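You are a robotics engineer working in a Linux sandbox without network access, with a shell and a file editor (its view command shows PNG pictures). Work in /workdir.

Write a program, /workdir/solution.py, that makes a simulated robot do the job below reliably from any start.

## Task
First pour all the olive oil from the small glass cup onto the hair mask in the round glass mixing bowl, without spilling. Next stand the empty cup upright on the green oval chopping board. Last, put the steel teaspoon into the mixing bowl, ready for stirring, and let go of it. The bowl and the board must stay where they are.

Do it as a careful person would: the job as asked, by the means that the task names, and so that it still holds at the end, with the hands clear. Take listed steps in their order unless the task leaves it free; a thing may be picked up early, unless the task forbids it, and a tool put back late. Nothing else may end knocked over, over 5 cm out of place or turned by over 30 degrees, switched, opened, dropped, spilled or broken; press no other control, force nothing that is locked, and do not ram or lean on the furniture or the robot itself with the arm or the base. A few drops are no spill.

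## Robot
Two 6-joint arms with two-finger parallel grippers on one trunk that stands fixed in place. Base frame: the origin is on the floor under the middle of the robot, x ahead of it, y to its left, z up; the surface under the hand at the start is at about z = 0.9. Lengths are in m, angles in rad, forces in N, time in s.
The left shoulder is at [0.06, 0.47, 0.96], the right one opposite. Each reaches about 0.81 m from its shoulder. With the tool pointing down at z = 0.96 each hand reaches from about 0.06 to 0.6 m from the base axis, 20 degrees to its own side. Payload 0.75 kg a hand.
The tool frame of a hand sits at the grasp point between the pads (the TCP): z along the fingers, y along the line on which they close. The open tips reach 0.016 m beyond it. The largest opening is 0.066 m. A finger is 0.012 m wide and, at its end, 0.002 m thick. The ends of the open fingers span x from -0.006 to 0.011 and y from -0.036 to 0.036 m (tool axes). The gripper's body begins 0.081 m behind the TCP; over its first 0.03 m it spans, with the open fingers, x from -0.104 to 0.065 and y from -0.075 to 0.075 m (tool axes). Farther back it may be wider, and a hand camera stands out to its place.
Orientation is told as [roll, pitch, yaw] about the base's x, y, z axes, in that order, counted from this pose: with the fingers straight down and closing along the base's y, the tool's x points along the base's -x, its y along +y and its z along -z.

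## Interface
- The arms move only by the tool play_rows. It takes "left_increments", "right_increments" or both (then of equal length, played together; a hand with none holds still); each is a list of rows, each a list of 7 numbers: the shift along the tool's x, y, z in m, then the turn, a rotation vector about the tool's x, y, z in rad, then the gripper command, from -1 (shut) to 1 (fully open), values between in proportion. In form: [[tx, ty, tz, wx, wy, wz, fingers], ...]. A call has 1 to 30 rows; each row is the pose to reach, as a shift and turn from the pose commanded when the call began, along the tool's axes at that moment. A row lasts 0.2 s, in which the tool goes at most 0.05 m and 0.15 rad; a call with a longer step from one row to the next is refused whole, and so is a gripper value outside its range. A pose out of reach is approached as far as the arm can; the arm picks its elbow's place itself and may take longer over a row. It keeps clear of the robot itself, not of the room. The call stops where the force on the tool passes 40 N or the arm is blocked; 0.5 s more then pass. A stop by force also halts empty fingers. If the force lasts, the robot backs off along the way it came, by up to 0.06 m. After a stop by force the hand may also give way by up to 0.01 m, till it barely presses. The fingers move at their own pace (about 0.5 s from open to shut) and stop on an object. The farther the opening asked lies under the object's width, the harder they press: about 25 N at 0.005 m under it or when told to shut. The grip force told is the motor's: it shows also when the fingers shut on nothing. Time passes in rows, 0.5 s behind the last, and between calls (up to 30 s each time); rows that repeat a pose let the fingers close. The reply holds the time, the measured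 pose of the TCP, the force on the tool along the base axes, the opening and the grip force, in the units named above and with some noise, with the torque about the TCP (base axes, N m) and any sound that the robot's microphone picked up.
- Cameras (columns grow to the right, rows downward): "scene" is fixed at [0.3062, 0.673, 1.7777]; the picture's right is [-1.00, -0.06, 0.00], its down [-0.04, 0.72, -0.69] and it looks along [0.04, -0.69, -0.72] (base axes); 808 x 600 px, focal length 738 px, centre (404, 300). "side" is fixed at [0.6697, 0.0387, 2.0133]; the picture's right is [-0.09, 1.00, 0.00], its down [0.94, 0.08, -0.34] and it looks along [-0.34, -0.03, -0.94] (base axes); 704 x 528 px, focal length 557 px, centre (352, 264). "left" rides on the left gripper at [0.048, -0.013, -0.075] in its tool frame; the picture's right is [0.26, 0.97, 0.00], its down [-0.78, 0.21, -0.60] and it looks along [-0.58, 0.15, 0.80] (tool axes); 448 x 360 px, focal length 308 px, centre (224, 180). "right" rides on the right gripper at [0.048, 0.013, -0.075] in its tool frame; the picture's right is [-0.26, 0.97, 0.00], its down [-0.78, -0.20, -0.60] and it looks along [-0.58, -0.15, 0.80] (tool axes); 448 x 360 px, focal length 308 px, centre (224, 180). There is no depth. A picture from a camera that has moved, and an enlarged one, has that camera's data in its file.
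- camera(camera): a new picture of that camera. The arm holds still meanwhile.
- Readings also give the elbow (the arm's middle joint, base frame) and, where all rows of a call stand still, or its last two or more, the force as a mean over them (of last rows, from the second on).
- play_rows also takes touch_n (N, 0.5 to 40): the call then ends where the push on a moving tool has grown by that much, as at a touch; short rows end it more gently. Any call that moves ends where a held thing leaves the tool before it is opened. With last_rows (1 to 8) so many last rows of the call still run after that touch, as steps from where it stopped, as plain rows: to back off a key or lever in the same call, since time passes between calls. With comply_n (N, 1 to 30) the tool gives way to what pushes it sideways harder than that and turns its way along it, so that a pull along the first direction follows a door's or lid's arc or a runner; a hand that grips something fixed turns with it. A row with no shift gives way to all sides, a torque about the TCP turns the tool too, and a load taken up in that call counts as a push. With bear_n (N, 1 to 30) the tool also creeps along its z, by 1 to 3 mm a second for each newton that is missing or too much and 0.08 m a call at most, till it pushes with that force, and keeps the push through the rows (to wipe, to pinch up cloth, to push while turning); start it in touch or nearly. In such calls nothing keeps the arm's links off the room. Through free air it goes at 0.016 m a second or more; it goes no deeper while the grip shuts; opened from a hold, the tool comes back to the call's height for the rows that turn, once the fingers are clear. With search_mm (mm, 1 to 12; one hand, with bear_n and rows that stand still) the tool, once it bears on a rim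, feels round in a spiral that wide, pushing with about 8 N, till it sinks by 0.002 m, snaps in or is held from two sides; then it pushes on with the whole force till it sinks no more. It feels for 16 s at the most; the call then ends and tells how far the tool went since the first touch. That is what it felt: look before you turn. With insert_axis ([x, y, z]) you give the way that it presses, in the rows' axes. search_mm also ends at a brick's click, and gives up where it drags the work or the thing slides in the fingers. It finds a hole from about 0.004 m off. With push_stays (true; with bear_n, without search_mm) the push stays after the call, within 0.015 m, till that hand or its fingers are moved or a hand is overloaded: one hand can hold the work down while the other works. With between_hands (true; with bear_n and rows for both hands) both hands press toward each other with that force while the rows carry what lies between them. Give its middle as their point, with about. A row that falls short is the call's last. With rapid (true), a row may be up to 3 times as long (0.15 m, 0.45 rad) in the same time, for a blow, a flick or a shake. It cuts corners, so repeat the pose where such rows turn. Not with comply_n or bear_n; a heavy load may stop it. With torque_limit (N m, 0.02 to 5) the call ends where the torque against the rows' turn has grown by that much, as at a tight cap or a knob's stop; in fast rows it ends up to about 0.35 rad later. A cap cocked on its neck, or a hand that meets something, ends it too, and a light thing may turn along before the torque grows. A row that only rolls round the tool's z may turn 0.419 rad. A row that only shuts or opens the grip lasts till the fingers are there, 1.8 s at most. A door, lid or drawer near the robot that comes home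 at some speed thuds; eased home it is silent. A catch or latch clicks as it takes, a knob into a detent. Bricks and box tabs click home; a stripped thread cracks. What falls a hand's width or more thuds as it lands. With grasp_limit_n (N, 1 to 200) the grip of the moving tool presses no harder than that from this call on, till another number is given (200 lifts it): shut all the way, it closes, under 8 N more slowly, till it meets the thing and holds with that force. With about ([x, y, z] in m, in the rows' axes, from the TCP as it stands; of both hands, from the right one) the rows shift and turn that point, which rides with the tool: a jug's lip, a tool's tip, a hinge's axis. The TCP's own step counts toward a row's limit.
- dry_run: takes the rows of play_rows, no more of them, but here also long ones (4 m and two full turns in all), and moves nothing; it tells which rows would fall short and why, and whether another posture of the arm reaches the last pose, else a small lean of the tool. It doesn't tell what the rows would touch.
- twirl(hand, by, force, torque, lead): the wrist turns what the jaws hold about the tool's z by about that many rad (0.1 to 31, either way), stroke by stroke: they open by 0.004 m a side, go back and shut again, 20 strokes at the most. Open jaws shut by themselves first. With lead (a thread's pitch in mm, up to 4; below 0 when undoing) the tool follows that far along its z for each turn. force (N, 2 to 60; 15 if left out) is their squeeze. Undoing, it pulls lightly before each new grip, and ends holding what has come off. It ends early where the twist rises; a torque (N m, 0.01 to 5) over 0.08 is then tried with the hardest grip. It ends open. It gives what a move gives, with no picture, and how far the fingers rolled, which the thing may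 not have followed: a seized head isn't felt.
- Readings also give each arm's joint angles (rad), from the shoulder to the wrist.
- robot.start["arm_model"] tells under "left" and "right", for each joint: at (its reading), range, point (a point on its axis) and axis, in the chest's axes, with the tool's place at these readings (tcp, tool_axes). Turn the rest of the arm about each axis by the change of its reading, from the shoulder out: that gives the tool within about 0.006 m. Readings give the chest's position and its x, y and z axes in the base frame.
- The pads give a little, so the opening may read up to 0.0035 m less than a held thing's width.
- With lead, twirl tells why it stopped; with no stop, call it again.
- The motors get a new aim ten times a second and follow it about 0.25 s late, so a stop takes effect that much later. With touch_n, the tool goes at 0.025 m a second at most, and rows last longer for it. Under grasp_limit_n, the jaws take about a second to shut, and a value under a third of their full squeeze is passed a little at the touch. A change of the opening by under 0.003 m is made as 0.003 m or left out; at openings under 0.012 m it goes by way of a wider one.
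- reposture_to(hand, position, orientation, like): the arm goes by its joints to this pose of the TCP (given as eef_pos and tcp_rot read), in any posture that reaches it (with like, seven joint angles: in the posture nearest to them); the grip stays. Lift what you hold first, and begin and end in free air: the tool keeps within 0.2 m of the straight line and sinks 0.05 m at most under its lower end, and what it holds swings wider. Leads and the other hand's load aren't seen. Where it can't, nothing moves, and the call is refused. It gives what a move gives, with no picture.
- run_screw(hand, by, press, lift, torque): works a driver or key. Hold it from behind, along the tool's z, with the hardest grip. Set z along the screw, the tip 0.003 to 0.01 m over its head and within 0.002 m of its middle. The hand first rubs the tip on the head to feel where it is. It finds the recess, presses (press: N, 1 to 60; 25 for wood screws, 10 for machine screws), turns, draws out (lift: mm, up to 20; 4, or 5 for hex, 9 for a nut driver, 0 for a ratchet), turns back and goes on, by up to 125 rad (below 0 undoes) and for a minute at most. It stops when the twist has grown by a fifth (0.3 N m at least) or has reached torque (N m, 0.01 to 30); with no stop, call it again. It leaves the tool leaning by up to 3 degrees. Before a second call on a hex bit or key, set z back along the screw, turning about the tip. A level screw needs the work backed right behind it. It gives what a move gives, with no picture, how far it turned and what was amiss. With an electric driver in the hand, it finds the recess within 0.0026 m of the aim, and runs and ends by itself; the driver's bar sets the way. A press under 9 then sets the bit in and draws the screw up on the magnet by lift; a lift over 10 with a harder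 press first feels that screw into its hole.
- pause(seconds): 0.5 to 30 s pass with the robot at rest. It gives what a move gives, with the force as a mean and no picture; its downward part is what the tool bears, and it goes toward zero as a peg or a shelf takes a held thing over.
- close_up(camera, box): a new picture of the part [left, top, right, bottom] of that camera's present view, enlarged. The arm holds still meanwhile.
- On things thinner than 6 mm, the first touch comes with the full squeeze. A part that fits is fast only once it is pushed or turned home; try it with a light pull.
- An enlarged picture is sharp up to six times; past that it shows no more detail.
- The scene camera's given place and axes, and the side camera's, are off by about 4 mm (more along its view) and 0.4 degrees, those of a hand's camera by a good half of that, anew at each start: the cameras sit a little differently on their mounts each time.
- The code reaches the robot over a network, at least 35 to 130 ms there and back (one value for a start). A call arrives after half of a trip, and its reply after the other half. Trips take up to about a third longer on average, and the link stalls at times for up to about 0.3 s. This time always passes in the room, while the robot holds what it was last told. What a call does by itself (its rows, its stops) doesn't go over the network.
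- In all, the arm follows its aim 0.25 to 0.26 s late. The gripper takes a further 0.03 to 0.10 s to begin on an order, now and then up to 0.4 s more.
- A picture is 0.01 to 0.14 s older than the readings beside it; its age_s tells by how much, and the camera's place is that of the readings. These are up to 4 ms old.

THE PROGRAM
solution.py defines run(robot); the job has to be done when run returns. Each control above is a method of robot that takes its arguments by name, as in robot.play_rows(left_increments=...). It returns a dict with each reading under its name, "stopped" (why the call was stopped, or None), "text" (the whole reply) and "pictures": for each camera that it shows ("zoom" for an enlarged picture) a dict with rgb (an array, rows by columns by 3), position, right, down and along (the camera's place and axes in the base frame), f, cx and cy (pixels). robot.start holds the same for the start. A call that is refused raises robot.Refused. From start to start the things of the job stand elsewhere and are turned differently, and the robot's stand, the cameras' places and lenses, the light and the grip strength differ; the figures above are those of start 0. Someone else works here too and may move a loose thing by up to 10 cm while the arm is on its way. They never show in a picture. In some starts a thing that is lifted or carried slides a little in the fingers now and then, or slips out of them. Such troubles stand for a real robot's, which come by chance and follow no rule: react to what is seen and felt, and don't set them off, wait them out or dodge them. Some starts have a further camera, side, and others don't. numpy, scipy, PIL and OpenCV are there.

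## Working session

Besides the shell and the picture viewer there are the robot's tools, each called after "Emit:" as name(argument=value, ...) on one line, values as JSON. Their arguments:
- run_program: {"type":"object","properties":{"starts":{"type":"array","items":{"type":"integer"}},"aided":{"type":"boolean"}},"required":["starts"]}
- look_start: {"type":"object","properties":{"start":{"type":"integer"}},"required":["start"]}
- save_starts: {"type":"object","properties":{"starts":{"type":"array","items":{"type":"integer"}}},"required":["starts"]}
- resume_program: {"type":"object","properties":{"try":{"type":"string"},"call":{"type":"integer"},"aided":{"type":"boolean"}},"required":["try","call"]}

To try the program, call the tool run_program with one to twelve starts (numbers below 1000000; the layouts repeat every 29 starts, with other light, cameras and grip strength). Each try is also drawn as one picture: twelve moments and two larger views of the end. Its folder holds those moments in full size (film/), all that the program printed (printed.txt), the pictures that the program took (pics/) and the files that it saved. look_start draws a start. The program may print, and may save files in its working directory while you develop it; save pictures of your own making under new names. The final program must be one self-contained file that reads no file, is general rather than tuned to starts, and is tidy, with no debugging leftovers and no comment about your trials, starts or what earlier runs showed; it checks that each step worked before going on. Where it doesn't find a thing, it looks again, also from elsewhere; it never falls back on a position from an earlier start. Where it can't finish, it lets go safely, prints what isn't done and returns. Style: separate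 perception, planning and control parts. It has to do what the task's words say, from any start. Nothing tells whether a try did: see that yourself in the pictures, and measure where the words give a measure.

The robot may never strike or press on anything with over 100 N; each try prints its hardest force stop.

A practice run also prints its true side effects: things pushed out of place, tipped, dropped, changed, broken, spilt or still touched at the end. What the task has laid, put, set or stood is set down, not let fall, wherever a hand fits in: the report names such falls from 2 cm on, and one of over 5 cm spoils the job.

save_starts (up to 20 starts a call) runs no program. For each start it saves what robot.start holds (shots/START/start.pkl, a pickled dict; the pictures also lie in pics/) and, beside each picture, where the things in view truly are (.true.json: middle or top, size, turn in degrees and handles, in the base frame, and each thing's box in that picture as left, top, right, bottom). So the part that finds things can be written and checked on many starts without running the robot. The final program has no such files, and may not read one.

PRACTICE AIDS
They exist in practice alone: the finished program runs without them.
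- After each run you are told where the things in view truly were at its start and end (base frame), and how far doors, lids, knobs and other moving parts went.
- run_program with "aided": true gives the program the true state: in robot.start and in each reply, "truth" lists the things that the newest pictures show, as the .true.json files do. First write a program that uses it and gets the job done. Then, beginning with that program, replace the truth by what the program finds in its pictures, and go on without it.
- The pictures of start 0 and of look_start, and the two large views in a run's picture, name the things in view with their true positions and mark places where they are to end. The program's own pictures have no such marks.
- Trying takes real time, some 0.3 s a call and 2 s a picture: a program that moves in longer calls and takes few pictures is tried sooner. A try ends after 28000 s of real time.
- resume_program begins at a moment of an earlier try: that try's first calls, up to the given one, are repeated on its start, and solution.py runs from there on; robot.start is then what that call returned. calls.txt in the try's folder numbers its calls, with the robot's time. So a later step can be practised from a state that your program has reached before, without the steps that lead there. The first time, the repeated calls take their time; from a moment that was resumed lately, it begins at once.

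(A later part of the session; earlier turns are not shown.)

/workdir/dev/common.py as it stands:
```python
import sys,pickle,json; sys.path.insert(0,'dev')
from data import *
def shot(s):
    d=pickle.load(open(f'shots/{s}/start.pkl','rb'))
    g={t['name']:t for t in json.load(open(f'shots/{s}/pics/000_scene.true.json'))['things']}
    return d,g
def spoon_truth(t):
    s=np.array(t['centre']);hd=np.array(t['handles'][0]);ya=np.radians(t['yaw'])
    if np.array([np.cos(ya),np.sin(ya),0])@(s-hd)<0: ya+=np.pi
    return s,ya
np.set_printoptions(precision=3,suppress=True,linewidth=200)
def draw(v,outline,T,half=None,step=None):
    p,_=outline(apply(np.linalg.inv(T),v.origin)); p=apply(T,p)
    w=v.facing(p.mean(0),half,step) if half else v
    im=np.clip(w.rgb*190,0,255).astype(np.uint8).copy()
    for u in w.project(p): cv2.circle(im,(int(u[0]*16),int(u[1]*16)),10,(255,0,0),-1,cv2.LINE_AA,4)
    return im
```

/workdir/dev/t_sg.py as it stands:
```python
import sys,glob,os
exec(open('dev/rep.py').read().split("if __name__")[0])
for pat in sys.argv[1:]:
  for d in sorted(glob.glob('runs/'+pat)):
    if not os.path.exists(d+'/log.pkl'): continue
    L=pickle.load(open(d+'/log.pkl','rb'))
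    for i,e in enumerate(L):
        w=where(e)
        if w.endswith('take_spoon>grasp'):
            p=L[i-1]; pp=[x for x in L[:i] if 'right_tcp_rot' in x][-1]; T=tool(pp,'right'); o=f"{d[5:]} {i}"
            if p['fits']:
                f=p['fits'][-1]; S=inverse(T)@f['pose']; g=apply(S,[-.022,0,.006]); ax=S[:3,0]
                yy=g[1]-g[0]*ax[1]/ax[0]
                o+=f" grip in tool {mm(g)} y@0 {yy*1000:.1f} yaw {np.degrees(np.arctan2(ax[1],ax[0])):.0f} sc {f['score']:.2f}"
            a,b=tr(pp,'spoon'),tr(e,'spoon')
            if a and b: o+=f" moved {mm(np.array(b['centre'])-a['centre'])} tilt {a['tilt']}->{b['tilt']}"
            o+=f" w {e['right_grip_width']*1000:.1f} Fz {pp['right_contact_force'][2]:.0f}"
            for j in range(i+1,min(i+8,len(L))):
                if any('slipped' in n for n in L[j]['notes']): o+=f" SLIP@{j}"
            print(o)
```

Emit:
run_program(starts=[11,13,14,16,17,18,19,20,21,22], aided=true)

```text
start 11: the program ran to its end; ended at 156 s after 95 calls; force stops 0; side effects: none; picture: runs/010_start11/film.png
truly, at the start (base frame, m): small glass cup middle [0.425, 0.158, 0.925], turned -140.0 degrees; glass mixing bowl middle [0.424, -0.014, 0.936], turned 90.0 degrees; green chopping board top [0.485, 0.34, 0.905], turned 0.0 degrees; teaspoon middle [0.29, -0.212, 0.907], turned 117.0 degrees; oval chopping board middle [0.47, 0.338, 0.902], turned 0.0 degrees; probe thermometer middle [0.525, -0.54, 0.907], turned -90.0 degrees; piece of avocado middle [0.571, 0.616, 0.917], turned -150.0 degrees; outer ring knob middle [0.591, -0.642, 0.958], turned to 0.0 degrees (shut 0.0, open 150.0); inner ring knob middle [0.621, -0.344, 0.958], turned to 0.0 degrees (shut 0.0, open 150.0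); piece of avocado middle [0.565, 0.663, 0.915], turned -70.0 degrees; piece of avocado middle [0.622, 0.605, 0.917], turned 60.0 degrees; side plate middle [0.6, 0.64, 0.91], turned -90.0 degrees; piece of avocado middle [0.605, 0.645, 0.917], turned -15.0 degrees
truly, at the end (base frame, m): small glass cup middle [0.473, 0.334, 0.93], turned -144.0 degrees; glass mixing bowl middle [0.424, -0.014, 0.936], turned 90.0 degrees; green chopping board top [0.485, 0.34, 0.905], turned 0.0 degrees; teaspoon middle [0.448, 0.026, 0.949], turned -131.0 degrees; oval chopping board middle [0.47, 0.338, 0.902], turned 0.0 degrees; probe thermometer middle [0.525, -0.54, 0.907], turned -90.0 degrees; outer ring knob middle [0.591, -0.642, 0.958], turned to 0.0 degrees (shut 0.0, open 150.0); piece of avocado middle [0.571, 0.616, 0.917], turned -150.0 degrees; inner ring knob middle [0.621, -0.344, 0.958], turned to 0.0 degrees (shut 0.0, open 150.0); piece of avocado middle [0.622, 0.605, 0.917], turned 60.0 degrees; side plate middle [0.6, 0.64, 0.91], turned -90.0 degrees
truly, parts that move: outer ring knob turns from 0 (shut) to 150 (open) degrees: 0 at the start, 0 to 0 on the way, 0 at the end; inner ring knob turns from 0 (shut) to 150 (open) degrees: 0 at the start, 0 to 0 on the way, 0 at the end; blender speed dial turns from 0 (shut) to 100 (open) degrees: 0 at the start, 0 to 0 on the way, 0 at the end
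Done: the oil is poured, the cup stands on the board, the teaspoon is in the bowl.

start 13: the program ran to its end; ended at 149 s after 93 calls; force stops 0; side effects: none; picture: runs/010_start13/film.png
truly, at the start (base frame, m): small glass cup middle [0.5, 0.155, 0.925], turned -90.0 degrees; glass mixing bowl middle [0.457, 0.015, 0.936], turned -1.0 degrees; green chopping board top [0.485, 0.34, 0.905], turned 0.0 degrees; teaspoon middle [0.41, -0.304, 0.907], turned -50.0 degrees; oval chopping board middle [0.47, 0.338, 0.902], turned 0.0 degrees; probe thermometer middle [0.525, -0.54, 0.907], turned -90.0 degrees; piece of avocado middle [0.571, 0.616, 0.917], turned -150.0 degrees; outer ring knob middle [0.591, -0.642, 0.958], turned to 0.0 degrees (shut 0.0, open 150.0); inner ring knob middle [0.621, -0.344, 0.958], turned to 0.0 degrees (shut 0.0, open 150.0); piece of avocado middle [0.565, 0.663, 0.915], turned -70.0 degrees; piece of avocado middle [0.622, 0.605, 0.917], turned 60.0 degrees; side plate middle [0.6, 0.64, 0.91], turned -90.0 degrees; piece of avocado middle [0.605, 0.645, 0.917], turned -15.0 degrees; piece of avocado middle [0.614, 0.683, 0.919], turned 140.0 degrees
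truly, at the end (base frame, m): small glass cup middle [0.476, 0.333, 0.93], turned -92.0 degrees; glass mixing bowl middle [0.457, 0.015, 0.936], turned -1.0 degrees; green chopping board top [0.485, 0.34, 0.905], turned 0.0 degrees; teaspoon middle [0.473, 0.052, 0.947], turned -128.0 degrees; probe thermometer middle [0.525, -0.54, 0.907], turned -90.0 degrees; oval chopping board middle [0.47, 0.338, 0.902], turned 0.0 degrees; outer ring knob middle [0.591, -0.642, 0.958], turned to 0.0 degrees (shut 0.0, open 150.0); piece of avocado middle [0.571, 0.616, 0.917], turned -150.0 degrees; inner ring knob middle [0.621, -0.344, 0.958], turned to 0.0 degrees (shut 0.0, open 150.0); piece of avocado middle [0.565, 0.663, 0.915], turned -70.0 degrees; piece of avocado middle [0.622, 0.605, 0.917], turned 60.0 degrees; side plate middle [0.6, 0.64, 0.91], turned -90.0 degrees; piece of avocado middle [0.605, 0.645, 0.917], turned -15.0 degrees
truly, parts that move: outer ring knob turns from 0 (shut) to 150 (open) degrees: 0 at the start, 0 to 0 on the way, 0 at the end; inner ring knob turns from 0 (shut) to 150 (open) degrees: 0 at the start, 0 to 0 on the way, 0 at the end; blender speed dial turns from 0 (shut) to 100 (open) degrees: 0 at the start, 0 to 0 on the way, 0 at the end
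Done: the oil is poured, the cup stands on the board, the teaspoon is in the bowl.

start 14: the program ran to its end; ended at 166 s after 106 calls; force stops 0; side effects: none; picture: runs/010_start14/film.png
truly, at the start (base frame, m): small glass cup middle [0.462, 0.155, 0.925], turned -94.0 degrees; glass mixing bowl middle [0.442, -0.025, 0.936], turned 170.0 degrees; green chopping board top [0.535, 0.34, 0.905], turned 0.0 degrees; teaspoon middle [0.425, -0.162, 0.907], turned 12.0 degrees; oval chopping board middle [0.52, 0.338, 0.902], turned 0.0 degrees; probe thermometer middle [0.575, -0.54, 0.907], turned -90.0 degrees; piece of avocado middle [0.621, 0.616, 0.917], turned -150.0 degrees; outer ring knob middle [0.641, -0.642, 0.958], turned to 0.0 degrees (shut 0.0, open 150.0); piece of avocado middle [0.615, 0.663, 0.915], turned -70.0 degrees; inner ring knob middle [0.671, -0.344, 0.958], turned to 0.0 degrees (shut 0.0, open 150.0)
truly, at the end (base frame, m): small glass cup middle [0.531, 0.341, 0.93], turned -87.0 degrees; glass mixing bowl middle [0.442, -0.025, 0.936], turned 170.0 degrees; green chopping board top [0.535, 0.34, 0.905], turned 0.0 degrees; teaspoon middle [0.468, 0.011, 0.949], turned -130.0 degrees; oval chopping board middle [0.52, 0.338, 0.902], turned 0.0 degrees; probe thermometer middle [0.575, -0.54, 0.907], turned -90.0 degrees; outer ring knob middle [0.641, -0.642, 0.958], turned to 0.0 degrees (shut 0.0, open 150.0); inner ring knob middle [0.671, -0.344, 0.958], turned to 0.0 degrees (shut 0.0, open 150.0)
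truly, parts that move: outer ring knob turns from 0 (shut) to 150 (open) degrees: 0 at the start, 0 to 0 on the way, 0 at the end; inner ring knob turns from 0 (shut) to 150 (open) degrees: 0 at the start, 0 to 0 on the way, 0 at the end; blender speed dial turns from 0 (shut) to 100 (open) degrees: 0 at the start, 0 to 0 on the way, 0 at the end
Done: the oil is poured, the cup stands on the board, the teaspoon is in the bowl.

start 16: the program ran to its end; ended at 149 s after 92 calls; force stops 0; side effects: none; picture: runs/010_start16/film.png
truly, at the start (base frame, m): small glass cup middle [0.386, 0.151, 0.925], turned -168.0 degrees; glass mixing bowl middle [0.47, 0.0, 0.936], turned -90.0 degrees; green chopping board top [0.485, 0.34, 0.905], turned 0.0 degrees; teaspoon middle [0.455, -0.18, 0.907], turned -142.0 degrees; oval chopping board middle [0.47, 0.338, 0.902], turned 0.0 degrees; probe thermometer middle [0.525, -0.54, 0.907], turned -90.0 degrees; piece of avocado middle [0.571, 0.616, 0.917], turned -150.0 degrees; outer ring knob middle [0.591, -0.642, 0.958], turned to 0.0 degrees (shut 0.0, open 150.0); inner ring knob middle [0.621, -0.344, 0.958], turned to 0.0 degrees (shut 0.0, open 150.0); piece of avocado middle [0.565, 0.663, 0.915], turned -70.0 degrees; piece of avocado middle [0.622, 0.605, 0.917], turned 60.0 degrees; side plate middle [0.6, 0.64, 0.91], turned -90.0 degrees; piece of avocado middle [0.605, 0.645, 0.917], turned -15.0 degrees
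truly, at the end (base frame, m): small glass cup middle [0.466, 0.339, 0.93], turned -164.0 degrees; glass mixing bowl middle [0.47, 0.0, 0.936], turned -90.0 degrees; green chopping board top [0.485, 0.34, 0.905], turned 0.0 degrees; teaspoon middle [0.509, 0.012, 0.948], turned -158.0 degrees; probe thermometer middle [0.525, -0.54, 0.907], turned -90.0 degrees; oval chopping board middle [0.47, 0.338, 0.902], turned 0.0 degrees; outer ring knob middle [0.591, -0.642, 0.958], turned to 0.0 degrees (shut 0.0, open 150.0); piece of avocado middle [0.571, 0.616, 0.917], turned -150.0 degrees; inner ring knob middle [0.621, -0.344, 0.958], turned to 0.0 degrees (shut 0.0, open 150.0); piece of avocado middle [0.565, 0.663, 0.915], turned -70.0 degrees; piece of avocado middle [0.622, 0.605, 0.917], turned 60.0 degrees; side plate middle [0.6, 0.64, 0.91], turned -90.0 degrees; piece of avocado middle [0.605, 0.645, 0.917], turned -15.0 degrees
truly, parts that move: outer ring knob turns from 0 (shut) to 150 (open) degrees: 0 at the start, 0 to 0 on the way, 0 at the end; inner ring knob turns from 0 (shut) to 150 (open) degrees: 0 at the start, 0 to 0 on the way, 0 at the end; blender speed dial turns from 0 (shut) to 100 (open) degrees: 0 at the start, 0 to 0 on the way, 0 at the end
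Done: the oil is poured, the cup stands on the board, the teaspoon is in the bowl.

start 17: the program ran to its end; ended at 156 s after 102 calls; force stops 0; side effects: none; picture: runs/010_start17/film.png
truly, at the start (base frame, m): small glass cup middle [0.498, 0.165, 0.925], turned -93.0 degrees; glass mixing bowl middle [0.399, -0.012, 0.936], turned -121.0 degrees; green chopping board top [0.485, 0.34, 0.905], turned 0.0 degrees; teaspoon middle [0.348, -0.223, 0.907], turned -169.0 degrees; oval chopping board middle [0.47, 0.338, 0.902], turned 0.0 degrees; probe thermometer middle [0.525, -0.54, 0.907], turned -90.0 degrees; piece of avocado middle [0.571, 0.616, 0.917], turned -150.0 degrees; outer ring knob middle [0.591, -0.642, 0.958], turned to 0.0 degrees (shut 0.0, open 150.0); inner ring knob middle [0.621, -0.344, 0.958], turned to 0.0 degrees (shut 0.0, open 150.0); piece of avocado middle [0.565, 0.663, 0.915], turned -70.0 degrees; piece of avocado middle [0.622, 0.605, 0.917], turned 60.0 degrees; side plate middle [0.6, 0.64, 0.91], turned -90.0 degrees; piece of avocado middle [0.605, 0.645, 0.917], turned -15.0 degrees; piece of avocado middle [0.614, 0.683, 0.919], turned 140.0 degrees
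truly, at the end (base frame, m): small glass cup middle [0.475, 0.338, 0.93], turned -93.0 degrees; glass mixing bowl middle [0.399, -0.012, 0.936], turned -121.0 degrees; green chopping board top [0.485, 0.34, 0.905], turned 0.0 degrees; teaspoon middle [0.432, 0.023, 0.95], turned -133.0 degrees; probe thermometer middle [0.525, -0.54, 0.907], turned -90.0 degrees; oval chopping board middle [0.47, 0.338, 0.902], turned 0.0 degrees; piece of avocado middle [0.571, 0.616, 0.917], turned -150.0 degrees; outer ring knob middle [0.591, -0.642, 0.958], turned to 0.0 degrees (shut 0.0, open 150.0); inner ring knob middle [0.621, -0.344, 0.958], turned to 0.0 degrees (shut 0.0, open 150.0); piece of avocado middle [0.565, 0.663, 0.915], turned -70.0 degrees; piece of avocado middle [0.622, 0.605, 0.917], turned 60.0 degrees; side plate middle [0.6, 0.64, 0.91], turned -90.0 degrees
truly, parts that move: outer ring knob turns from 0 (shut) to 150 (open) degrees: 0 at the start, 0 to 0 on the way, 0 at the end; inner ring knob turns from 0 (shut) to 150 (open) degrees: 0 at the start, 0 to 0 on the way, 0 at the end; blender speed dial turns from 0 (shut) to 100 (open) degrees: 0 at the start, 0 to 0 on the way, 0 at the end
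Done: the oil is poured, the cup stands on the board, the teaspoon is in the bowl.

start 18: the program ran to its end; ended at 151 s after 92 calls; force stops 0; side effects: none; picture: runs/010_start18/film.png
truly, at the start (base frame, m): small glass cup middle [0.415, 0.063, 0.925], turned 4.0 degrees; glass mixing bowl middle [0.355, -0.125, 0.936], turned 154.0 degrees; green chopping board top [0.485, 0.24, 0.905], turned 0.0 degrees; teaspoon middle [0.406, -0.35, 0.907], turned 126.0 degrees; piece of avocado middle [0.571, 0.516, 0.917], turned -150.0 degrees; piece of avocado middle [0.565, 0.562, 0.915], turned -70.0 degrees; oval chopping board middle [0.47, 0.238, 0.902], turned 0.0 degrees; piece of avocado middle [0.605, 0.545, 0.917], turned -15.0 degrees; side plate middle [0.6, 0.54, 0.91], turned -90.0 degrees; piece of avocado middle [0.622, 0.505, 0.917], turned 60.0 degrees; piece of avocado middle [0.614, 0.583, 0.919], turned 140.0 degrees; piece of avocado middle [0.646, 0.535, 0.917], turned -80.0 degrees; slice of banana middle [0.554, 0.734, 0.915], turned 63.0 degrees; slice of banana middle [0.585, 0.713, 0.915], turned -11.0 degrees
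truly, at the end (base frame, m): small glass cup middle [0.464, 0.237, 0.93], turned 21.0 degrees; glass mixing bowl middle [0.355, -0.125, 0.936], turned 154.0 degrees; green chopping board top [0.485, 0.24, 0.905], turned 0.0 degrees; teaspoon middle [0.387, -0.101, 0.947], turned -156.0 degrees; probe thermometer middle [0.525, -0.64, 0.907], turned -90.0 degrees; piece of avocado middle [0.571, 0.516, 0.917], turned -150.0 degrees; piece of avocado middle [0.565, 0.562, 0.915], turned -70.0 degrees; inner ring knob middle [0.621, -0.444, 0.958], turned to 0.0 degrees (shut 0.0, open 150.0); oval chopping board middle [0.47, 0.238, 0.902], turned 0.0 degrees; piece of avocado middle [0.605, 0.545, 0.917], turned -15.0 degrees; side plate middle [0.6, 0.54, 0.91], turned -90.0 degrees; piece of avocado middle [0.622, 0.505, 0.917], turned 60.0 degrees; piece of avocado middle [0.614, 0.583, 0.919], turned 140.0 degrees; piece of avocado middle [0.646, 0.535, 0.917], turned -80.0 degrees; slice of banana middle [0.554, 0.734, 0.915], turned 63.0 degrees; outer ring knob middle [0.591, -0.742, 0.958], turned to 0.0 degrees (shut 0.0, open 150.0)
truly, parts that move: inner ring knob turns from 0 (shut) to 150 (open) degrees: 0 at the start, 0 to 0 on the way, 0 at the end; outer ring knob turns from 0 (shut) to 150 (open) degrees: 0 at the start, 0 to 0 on the way, 0 at the end; blender speed dial turns from 0 (shut) to 100 (open) degrees: 0 at the start, 0 to 0 on the way, 0 at the end
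Done: the oil is poured, the cup stands on the board, the teaspoon is in the bowl.

start 19: the program ran to its end; ended at 209 s after 125 calls; force stops 2, the hardest at 46 N; side effects: none; picture: runs/010_start19/film.png
truly, at the start (base frame, m): small glass cup middle [0.39, 0.144, 0.925], turned -144.0 degrees; glass mixing bowl middle [0.37, -0.067, 0.936], turned 127.0 degrees; green chopping board top [0.485, 0.34, 0.905], turned 0.0 degrees; teaspoon middle [0.409, -0.296, 0.907], turned -74.0 degrees; oval chopping board middle [0.47, 0.338, 0.902], turned 0.0 degrees; probe thermometer middle [0.525, -0.54, 0.907], turned -90.0 degrees; outer ring knob middle [0.591, -0.642, 0.958], turned to 0.0 degrees (shut 0.0, open 150.0); piece of avocado middle [0.571, 0.616, 0.917], turned -150.0 degrees; inner ring knob middle [0.621, -0.344, 0.958], turned to 0.0 degrees (shut 0.0, open 150.0); piece of avocado middle [0.565, 0.663, 0.915], turned -70.0 degrees; piece of avocado middle [0.622, 0.605, 0.917], turned 60.0 degrees; side plate middle [0.6, 0.64, 0.91], turned -90.0 degrees; piece of avocado middle [0.605, 0.645, 0.917], turned -15.0 degrees
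truly, at the end (base frame, m): small glass cup middle [0.486, 0.325, 0.93], turned -120.0 degrees; glass mixing bowl middle [0.37, -0.067, 0.936], turned 127.0 degrees; green chopping board top [0.485, 0.34, 0.905], turned 0.0 degrees; teaspoon middle [0.405, -0.046, 0.948], turned -146.0 degrees; probe thermometer middle [0.525, -0.54, 0.907], turned -90.0 degrees; oval chopping board middle [0.47, 0.338, 0.902], turned 0.0 degrees; outer ring knob middle [0.591, -0.642, 0.958], turned to 0.0 degrees (shut 0.0, open 150.0); piece of avocado middle [0.571, 0.616, 0.917], turned -150.0 degrees; inner ring knob middle [0.621, -0.344, 0.958], turned to 0.0 degrees (shut 0.0, open 150.0); piece of avocado middle [0.565, 0.663, 0.915], turned -70.0 degrees; piece of avocado middle [0.622, 0.605, 0.917], turned 60.0 degrees; side plate middle [0.6, 0.64, 0.91], turned -90.0 degrees; piece of avocado middle [0.605, 0.645, 0.917], turned -15.0 degrees; piece of avocado middle [0.614, 0.683, 0.919], turned 140.0 degrees
truly, parts that move: outer ring knob turns from 0 (shut) to 150 (open) degrees: 0 at the start, 0 to 0 on the way, 0 at the end; inner ring knob turns from 0 (shut) to 150 (open) degrees: 0 at the start, 0 to 0 on the way, 0 at the end; blender speed dial turns from 0 (shut) to 100 (open) degrees: 0 at the start, 0 to 0 on the way, 0 at the end; blender drive coupling turns from 0 (shut) to 360 (open) degrees: -0 at the start, -0 to -0 on the way, -0 at the end
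trouble at 73 stopped in row 3 (right hand): the force on the tool passed its limit at 46 N (the readings are from
trouble at 90 stopped in row 2 (right hand): the force on the tool passed its limit at 41 N (the readings are from
Done: the oil is poured, the cup stands on the board, the teaspoon is in the bowl.

start 20: the program ran to its end; ended at 150 s after 94 calls; force stops 0; side effects: none; picture: runs/010_start20/film.png
truly, at the start (base frame, m): small glass cup middle [0.384, 0.153, 0.925], turned -31.0 degrees; glass mixing bowl middle [0.47, 0.0, 0.936], turned -90.0 degrees; green chopping board top [0.485, 0.34, 0.905], turned 0.0 degrees; teaspoon middle [0.393, -0.259, 0.907], turned -31.0 degrees; oval chopping board middle [0.47, 0.338, 0.902], turned 0.0 degrees; probe thermometer middle [0.525, -0.54, 0.907], turned -90.0 degrees; piece of avocado middle [0.571, 0.616, 0.917], turned -150.0 degrees; outer ring knob middle [0.591, -0.642, 0.958], turned to 0.0 degrees (shut 0.0, open 150.0); inner ring knob middle [0.621, -0.344, 0.958], turned to 0.0 degrees (shut 0.0, open 150.0); piece of avocado middle [0.565, 0.663, 0.915], turned -70.0 degrees; piece of avocado middle [0.622, 0.605, 0.917], turned 60.0 degrees; side plate middle [0.6, 0.64, 0.91], turned -90.0 degrees; piece of avocado middle [0.605, 0.645, 0.917], turned -15.0 degrees
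truly, at the end (base frame, m): small glass cup middle [0.468, 0.338, 0.93], turned -44.0 degrees; glass mixing bowl middle [0.47, 0.0, 0.936], turned -90.0 degrees; green chopping board top [0.485, 0.34, 0.905], turned 0.0 degrees; teaspoon middle [0.503, 0.03, 0.949], turned -131.0 degrees; probe thermometer middle [0.525, -0.54, 0.907], turned -90.0 degrees; oval chopping board middle [0.47, 0.338, 0.902], turned 0.0 degrees; outer ring knob middle [0.591, -0.642, 0.958], turned to 0.0 degrees (shut 0.0, open 150.0); piece of avocado middle [0.571, 0.616, 0.917], turned -150.0 degrees; inner ring knob middle [0.621, -0.344, 0.958], turned to 0.0 degrees (shut 0.0, open 150.0); piece of avocado middle [0.565, 0.663, 0.915], turned -70.0 degrees; piece of avocado middle [0.622, 0.605, 0.917], turned 60.0 degrees; side plate middle [0.6, 0.64, 0.91], turned -90.0 degrees; piece of avocado middle [0.605, 0.645, 0.917], turned -15.0 degrees
truly, parts that move: outer ring knob turns from 0 (shut) to 150 (open) degrees: 0 at the start, 0 to 0 on the way, 0 at the end; inner ring knob turns from 0 (shut) to 150 (open) degrees: 0 at the start, 0 to 0 on the way, 0 at the end; blender speed dial turns from 0 (shut) to 100 (open) degrees: 0 at the start, 0 to 0 on the way, 0 at the end
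Done: the oil is poured, the cup stands on the board, the teaspoon is in the bowl.

start 21: the program ran to its end; ended at 177 s after 106 calls; force stops 0; side effects: none; picture: runs/010_start21/film.png
truly, at the start (base frame, m): small glass cup middle [0.424, 0.165, 0.925], turned 100.0 degrees; glass mixing bowl middle [0.399, 0.01, 0.936], turned -173.0 degrees; green chopping board top [0.485, 0.34, 0.905], turned 0.0 degrees; teaspoon middle [0.36, -0.163, 0.907], turned 142.0 degrees; oval chopping board middle [0.47, 0.338, 0.902], turned 0.0 degrees; probe thermometer middle [0.525, -0.54, 0.907], turned -90.0 degrees; piece of avocado middle [0.571, 0.616, 0.917], turned -150.0 degrees; outer ring knob middle [0.591, -0.642, 0.958], turned to 0.0 degrees (shut 0.0, open 150.0); inner ring knob middle [0.621, -0.344, 0.958], turned to 0.0 degrees (shut 0.0, open 150.0); piece of avocado middle [0.565, 0.663, 0.915], turned -70.0 degrees; piece of avocado middle [0.622, 0.605, 0.917], turned 60.0 degrees; side plate middle [0.6, 0.64, 0.91], turned -90.0 degrees; piece of avocado middle [0.605, 0.645, 0.917], turned -15.0 degrees
truly, at the end (base frame, m): small glass cup middle [0.473, 0.336, 0.93], turned 109.0 degrees; glass mixing bowl middle [0.399, 0.01, 0.936], turned -173.0 degrees; green chopping board top [0.485, 0.34, 0.905], turned 0.0 degrees; teaspoon middle [0.411, 0.052, 0.948], turned -125.0 degrees; probe thermometer middle [0.525, -0.54, 0.907], turned -90.0 degrees; oval chopping board middle [0.47, 0.338, 0.902], turned 0.0 degrees; outer ring knob middle [0.591, -0.642, 0.958], turned to 0.0 degrees (shut 0.0, open 150.0); piece of avocado middle [0.571, 0.616, 0.917], turned -150.0 degrees; inner ring knob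 middle [0.621, -0.344, 0.958], turned to 0.0 degrees (shut 0.0, open 150.0); piece of avocado middle [0.565, 0.663, 0.915], turned -70.0 degrees; piece of avocado middle [0.622, 0.605, 0.917], turned 60.0 degrees; side plate middle [0.6, 0.64, 0.91], turned -90.0 degrees; piece of avocado middle [0.605, 0.645, 0.917], turned -15.0 degrees
truly, parts that move: outer ring knob turns from 0 (shut) to 150 (open) degrees: 0 at the start, 0 to 0 on the way, 0 at the end; inner ring knob turns from 0 (shut) to 150 (open) degrees: 0 at the start, 0 to 0 on the way, 0 at the end; blender speed dial turns from 0 (shut) to 100 (open) degrees: 0 at the start, 0 to 0 on the way, 0 at the end
trouble at 72 the spoon is not where it was expected
Done: the oil is poured, the cup stands on the board, the teaspoon is in the bowl.

start 22: the program ran to its end; ended at 364 s after 209 calls; force stops 0; side effects: none; picture: runs/010_start22/film.png
truly, at the start (base frame, m): small glass cup middle [0.44, 0.142, 0.925], turned 0.0 degrees; glass mixing bowl middle [0.454, -0.005, 0.936], turned -84.0 degrees; green chopping board top [0.485, 0.34, 0.905], turned 0.0 degrees; teaspoon middle [0.431, -0.189, 0.907], turned -97.0 degrees; oval chopping board middle [0.47, 0.338, 0.902], turned 0.0 degrees; probe thermometer middle [0.525, -0.54, 0.907], turned -90.0 degrees; outer ring knob middle [0.591, -0.642, 0.958], turned to 0.0 degrees (shut 0.0, open 150.0); piece of avocado middle [0.571, 0.616, 0.917], turned -150.0 degrees; inner ring knob middle [0.621, -0.344, 0.958], turned to 0.0 degrees (shut 0.0, open 150.0); piece of avocado middle [0.565, 0.663, 0.915], turned -70.0 degrees; piece of avocado middle [0.622, 0.605, 0.917], turned 60.0 degrees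; side plate middle [0.6, 0.64, 0.91], turned -90.0 degrees; piece of avocado middle [0.605, 0.645, 0.917], turned -15.0 degrees
truly, at the end (base frame, m): small glass cup middle [0.478, 0.331, 0.93], turned 11.0 degrees; glass mixing bowl middle [0.454, -0.005, 0.936], turned -84.0 degrees; green chopping board top [0.485, 0.34, 0.905], turned 0.0 degrees; teaspoon middle [0.48, 0.047, 0.954], turned -124.0 degrees; oval chopping board middle [0.47, 0.338, 0.902], turned 0.0 degrees; probe thermometer middle [0.525, -0.54, 0.907], turned -90.0 degrees; outer ring knob middle [0.591, -0.642, 0.958], turned to 0.0 degrees (shut 0.0, open 150.0); piece of avocado middle [0.571, 0.616, 0.917], turned -150.0 degrees; inner ring knob middle [0.621, -0.344, 0.958], turned to 0.0 degrees (shut 0.0, open 150.0); piece of avocado middle [0.565, 0.663, 0.915], turned -70.0 degrees; piece of avocado middle [0.622, 0.605, 0.917], turned 60.0 degrees; side plate middle [0.6, 0.64, 0.91], turned -90.0 degrees; piece of avocado middle [0.605, 0.645, 0.917], turned -15.0 degrees
truly, parts that move: outer ring knob turns from 0 (shut) to 150 (open) degrees: 0 at the start, 0 to 0 on the way, 0 at the end; inner ring knob turns from 0 (shut) to 150 (open) degrees: 0 at the start, 0 to 0 on the way, 0 at the end; blender speed dial turns from 0 (shut) to 100 (open) degrees: 0 at the start, 0 to 0 on the way, 0 at the end; blender drive coupling turns from 0 (shut) to 360 (open) degrees: -0 at the start, -0 to -0 on the way, -0 at the end
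trouble at 84 the spoon slipped out of the fingers
trouble at 120 the spoon slipped out of the fingers
trouble at 149 no free way to reach the spoon
trouble at 178 no free way to reach the spoon
trouble at 207 no free way to reach the spoon
Not done (no free way to reach the spoon): put the teaspoon into the bowl
```

```bash
cd /workdir; python3 dev/t_sg.py '010*'; python3 dev/rep.py 010_start19 62 112 | cut -c1-190
```

```text
010_start11 81 grip in tool [2 0 10] y@0 0.1 yaw -1 sc 0.20 moved [-2 -1 0] tilt 0->1 w 6.1 Fz 10
010_start13 78 grip in tool [-2 1 20] y@0 0.7 yaw 1 sc 0.17 moved [-4 -3 0] tilt 0->5 w 6.6 Fz 9
010_start14 90 moved [1 -2 0] tilt 0->2 w 6.5 Fz 9
010_start16 78 grip in tool [-1 0 11] y@0 0.0 yaw 0 sc 0.19 moved [1 -1 1] tilt 0->2 w 6.0 Fz 9
010_start17 88 grip in tool [-4 2 9] y@0 1.8 yaw 2 sc 0.18 moved [-1 4 0] tilt 0->4 w 5.9 Fz 4
010_start18 79 grip in tool [-4 -2 13] y@0 -1.9 yaw -0 sc 0.24 moved [-2 -1 0] tilt 0->1 w 5.9 Fz 10
010_start19 110 grip in tool [-5 1 22] y@0 0.8 yaw -1 sc 0.26 moved [3 1 0] tilt 0->10 w 6.1 Fz 10
010_start20 80 grip in tool [1 2 8] y@0 1.5 yaw 1 sc 0.24 moved [-1 -2 0] tilt 0->3 w 6.1 Fz 10
010_start21 93 grip in tool [-4 -2 17] y@0 -1.8 yaw -1 sc 0.25 moved [1 2 0] tilt 5->4 w 6.2 Fz 6
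010_start22 83 grip in tool [-1 0 22] y@0 0.3 yaw 0 sc 0.18 moved [3 -1 0] tilt 0->1 w 6.7 Fz 2 SLIP@84
010_start22 112 grip in tool [4 1 17] y@0 0.9 yaw 0 sc 0.20 moved [2 -1 0] tilt 0->6 w 6.4 Fz 6
62 put_spoon>sight>look_at>travel  t104 [304 -158 1115] lag[1 2 1] w65.9 Fz-7 | [409 -296 907] tilt 0 z[900 914]
63 put_spoon>sight>look_at right {bowl 0.23 0.89 [365 -62 978] d[-7 -4 8] r[ 0 -1  1]}
64 on>take_spoon>sight>look_at>travel  t107 [323 -339 1038] lag[0 -2 3] w65.9 Fz4 | [409 -296 907] tilt 0 z[900 914]
65 put_spoon>take_spoon>sight>look_at right {spoon 0.22 0.93 [412 -292 899] d[5 2 -1] r[-1  4 -2]} {spoon 0.11 0.72 [436 -375 904] d[-4 -3 4] r[ 2 -2  6]} {spoon 0.10 0.67 [384 -247 897] d[3
66 put_spoon>take_spoon>travel  t112 [423 -329 1025] lag[1 1 -1] w65.9 Fz-7 | [409 -296 907] tilt 0 z[900 914]
67 put_spoon>take_spoon>recheck right {spoon 0.16 0.96 [411 -286 874] d[-1 6 -25] r[ 4 -2 -1]}
68 put_spoon>take_spoon  t114 [408 -266 963] lag[-2 2 -4] w32.0 Fz6 | [409 -296 907] tilt 0 z[900 914]
69 put_spoon>take_spoon>reach  t116 [405 -265 926] lag[-3 1 -5] w32.0 Fz6 | [409 -296 907] tilt 0 z[900 914]
70 put_spoon>take_spoon>recheck right {spoon 0.22 0.61 [409 -279 872] d[-2 8 -2] r[-1  0  0]}
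71 put_spoon>take_spoon>reach  t118 [404 -260 916] lag[-4 4 -9] w31.4 Fz15 | [409 -296 907] tilt 0 z[900 914]
72 put_spoon>take_spoon>reach  t119 [404 -260 916] lag[-6 6 -14] w30.7 Fz23 | [409 -296 907] tilt 0 z[900 914]
73 put_spoon>take_spoon>touch_down  t120 [405 -260 916] lag[0 0 0] w29.4 Fz-1 STOP | [409 -296 907] tilt 0 z[900 914] stopped in row 3 (right hand): the force on the tool passed its limit at
74 step_back>rise>reach  t123 [405 -260 984] lag[0 0 12] w32.6 Fz-8 | [409 -296 907] tilt 0 z[900 914]
75 step_back>rise>reach  t124 [404 -261 997] lag[1 1 12] w32.6 Fz-8 | [409 -296 907] tilt 0 z[900 914]
76 put_spoon>survey scene
77 put_spoon>survey side {bowl 0.19 1.00 [364 -55 972] d[-1 -2 2] r[0 0 1]} {bowl 0.20 1.00 [374 -67 972] d[1 -2 2] r[0 0 0]} {spoon 0.20 1.00 [402 -284 899] d[-1 -1 -1] r[0 0 1]} {spoon 0.1
78 put_spoon>sight>look_at>travel  t132 [308 -154 1105] lag[-2 -2 11] w65.6 Fz-8 | [409 -296 907] tilt 0 z[900 914]
79 put_spoon>sight>look_at right {bowl 0.23 0.88 [365 -63 978] d[-6 -5 8] r[ 0  0 -1]}
80 on>take_spoon>sight>look_at>travel  t134 [315 -331 1038] lag[0 -1 3] w65.6 Fz5 | [409 -296 907] tilt 0 z[900 914]
81 put_spoon>take_spoon>sight>look_at right {spoon 0.22 1.00 [409 -292 902] d[2 1 2] r[ 1  0 -3]} {spoon 0.11 0.58 [438 -376 905] d[-5 -5 5] r[ 0 -1  4]} {spoon 0.09 0.69 [387 -250 895] d[7 
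82 put_spoon>take_spoon>travel  t139 [419 -329 1030] lag[2 0 -2] w65.6 Fz-6 | [409 -296 907] tilt 0 z[900 914]
83 put_spoon>take_spoon>recheck right {spoon 0.16 0.95 [412 -287 876] d[3 5 -26] r[ 2 -1  1]}
84 put_spoon>take_spoon  t142 [408 -266 966] lag[-1 0 -6] w31.7 Fz6 | [409 -296 907] tilt 0 z[900 914]
85 put_spoon>take_spoon>reach  t144 [406 -266 927] lag[-2 -1 -5] w31.7 Fz6 | [409 -296 907] tilt 0 z[900 914]
86 put_spoon>take_spoon>recheck right {spoon 0.21 0.61 [409 -280 874] d[-3 7 -2] r[-1  0  0]}
87 put_spoon>take_spoon>reach  t145 [404 -260 916] lag[-3 0 -8] w31.4 Fz12 | [409 -296 907] tilt 0 z[900 914]
88 put_spoon>take_spoon>touch_down  t147 [404 -260 916] lag[-4 0 -20] w30.1 Fz30 | [409 -296 907] tilt 0 z[900 914]
89 put_spoon>take_spoon>touch_down  t148 [406 -260 916] lag[-5 0 -24] w32.6 Fz30 | [409 -296 907] tilt 0 z[900 914]
90 put_spoon>take_spoon>touch_down  t149 [405 -260 916] lag[0 0 0] w32.6 Fz5 STOP | [409 -296 907] tilt 0 z[900 914] stopped in row 2 (right hand): the force on the tool passed its limit at 
91 step_back>rise>reach  t152 [406 -260 984] lag[-1 0 13] w31.7 Fz-8 | [409 -296 907] tilt 0 z[900 914]
92 step_back>rise>reach  t152 [405 -260 995] lag[0 1 14] w31.7 Fz-8 | [409 -296 907] tilt 0 z[900 914]
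93 put_spoon>survey scene
94 put_spoon>survey side {bowl 0.18 1.00 [365 -55 972] d[0 -2 2] r[0 0 2]} {bowl 0.20 1.00 [374 -67 972] d[1 -2 2] r[0 0 0]} {spoon 0.20 1.00 [403 -283 901] d[1 -4 1] r[0 0 1]} {spoon 0.17 0
95 put_spoon>sight>look_at>travel  t160 [306 -155 1104] lag[-1 0 13] w65.6 Fz-8 | [409 -296 907] tilt 0 z[900 914]
96 put_spoon>sight>look_at right {bowl 0.23 0.88 [365 -63 978] d[-6 -6 8] r[ 1  0 -1]}
97 on>take_spoon>sight>look_at>travel  t162 [317 -328 1037] lag[-1 -2 4] w65.6 Fz5 | [409 -296 907] tilt 0 z[900 914]
98 put_spoon>take_spoon>sight>look_at right {spoon 0.23 1.00 [409 -292 903] d[1 1 3] r[ 0 -1 -3]} {spoon 0.10 0.75 [388 -249 894] d[6 -23 -6] r[ 0  0 -1]}
99 put_spoon>take_spoon>travel  t167 [417 -329 1031] lag[2 1 -2] w65.6 Fz-6 | [409 -296 907] tilt 0 z[900 914]
100 put_spoon>take_spoon>recheck right {spoon 0.15 0.88 [412 -297 900] d[4 -4 -3] r[0 0 0]}
101 put_spoon>take_spoon  t170 [408 -275 992] lag[0 0 -8] w31.7 Fz6 | [409 -296 907] tilt 0 z[900 914]
102 put_spoon>take_spoon>reach  t172 [409 -275 950] lag[-2 0 -7] w31.7 Fz6 | [409 -296 907] tilt 0 z[900 914]
103 put_spoon>take_spoon>recheck right {spoon 0.16 0.62 [409 -288 893] d[-3 9 -6] r[0 0 0]}
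104 put_spoon>take_spoon>reach  t173 [404 -267 934] lag[-3 0 -7] w31.7 Fz6 | [409 -296 907] tilt 0 z[900 914]
105 put_spoon>take_spoon>touch_down  t175 [403 -267 922] lag[-3 0 -8] w31.7 Fz6 | [409 -296 907] tilt 0 z[900 914]
106 put_spoon>take_spoon>touch_down  t176 [404 -266 917] lag[-3 -1 -7] w31.7 Fz6 | [409 -296 907] tilt 0 z[900 914]
107 put_spoon>take_spoon>touch_down  t177 [404 -266 916] lag[-3 -1 -10] w31.4 Fz14 | [409 -296 907] tilt 0 z[900 914]
108 put_spoon>take_spoon>touch_down  t177 [404 -266 916] lag[-3 -1 -8] w31.4 Fz10 | [409 -296 907] tilt 0 z[900 914]
109 put_spoon>take_spoon>recheck right {spoon 0.26 0.58 [408 -283 889] d[-1 5 -5] r[0 0 1]}
110 put_spoon>take_spoon>grasp  t180 [405 -267 916] lag[-4 -1 -8] w6.1 Fz6 | [412 -295 907] tilt 10 z[897 917]
111 put_spoon>take_spoon>rise>reach  t182 [401 -268 976] lag[0 1 13] w6.1 Fz-8 | [408 -296 967] tilt 7 z[957 976]
112 put_spoon>take_spoon>rise>reach  t183 [404 -266 997] lag[1 0 12] w6.1 Fz-8 | [411 -294 987] tilt 10 z[977 997]
```

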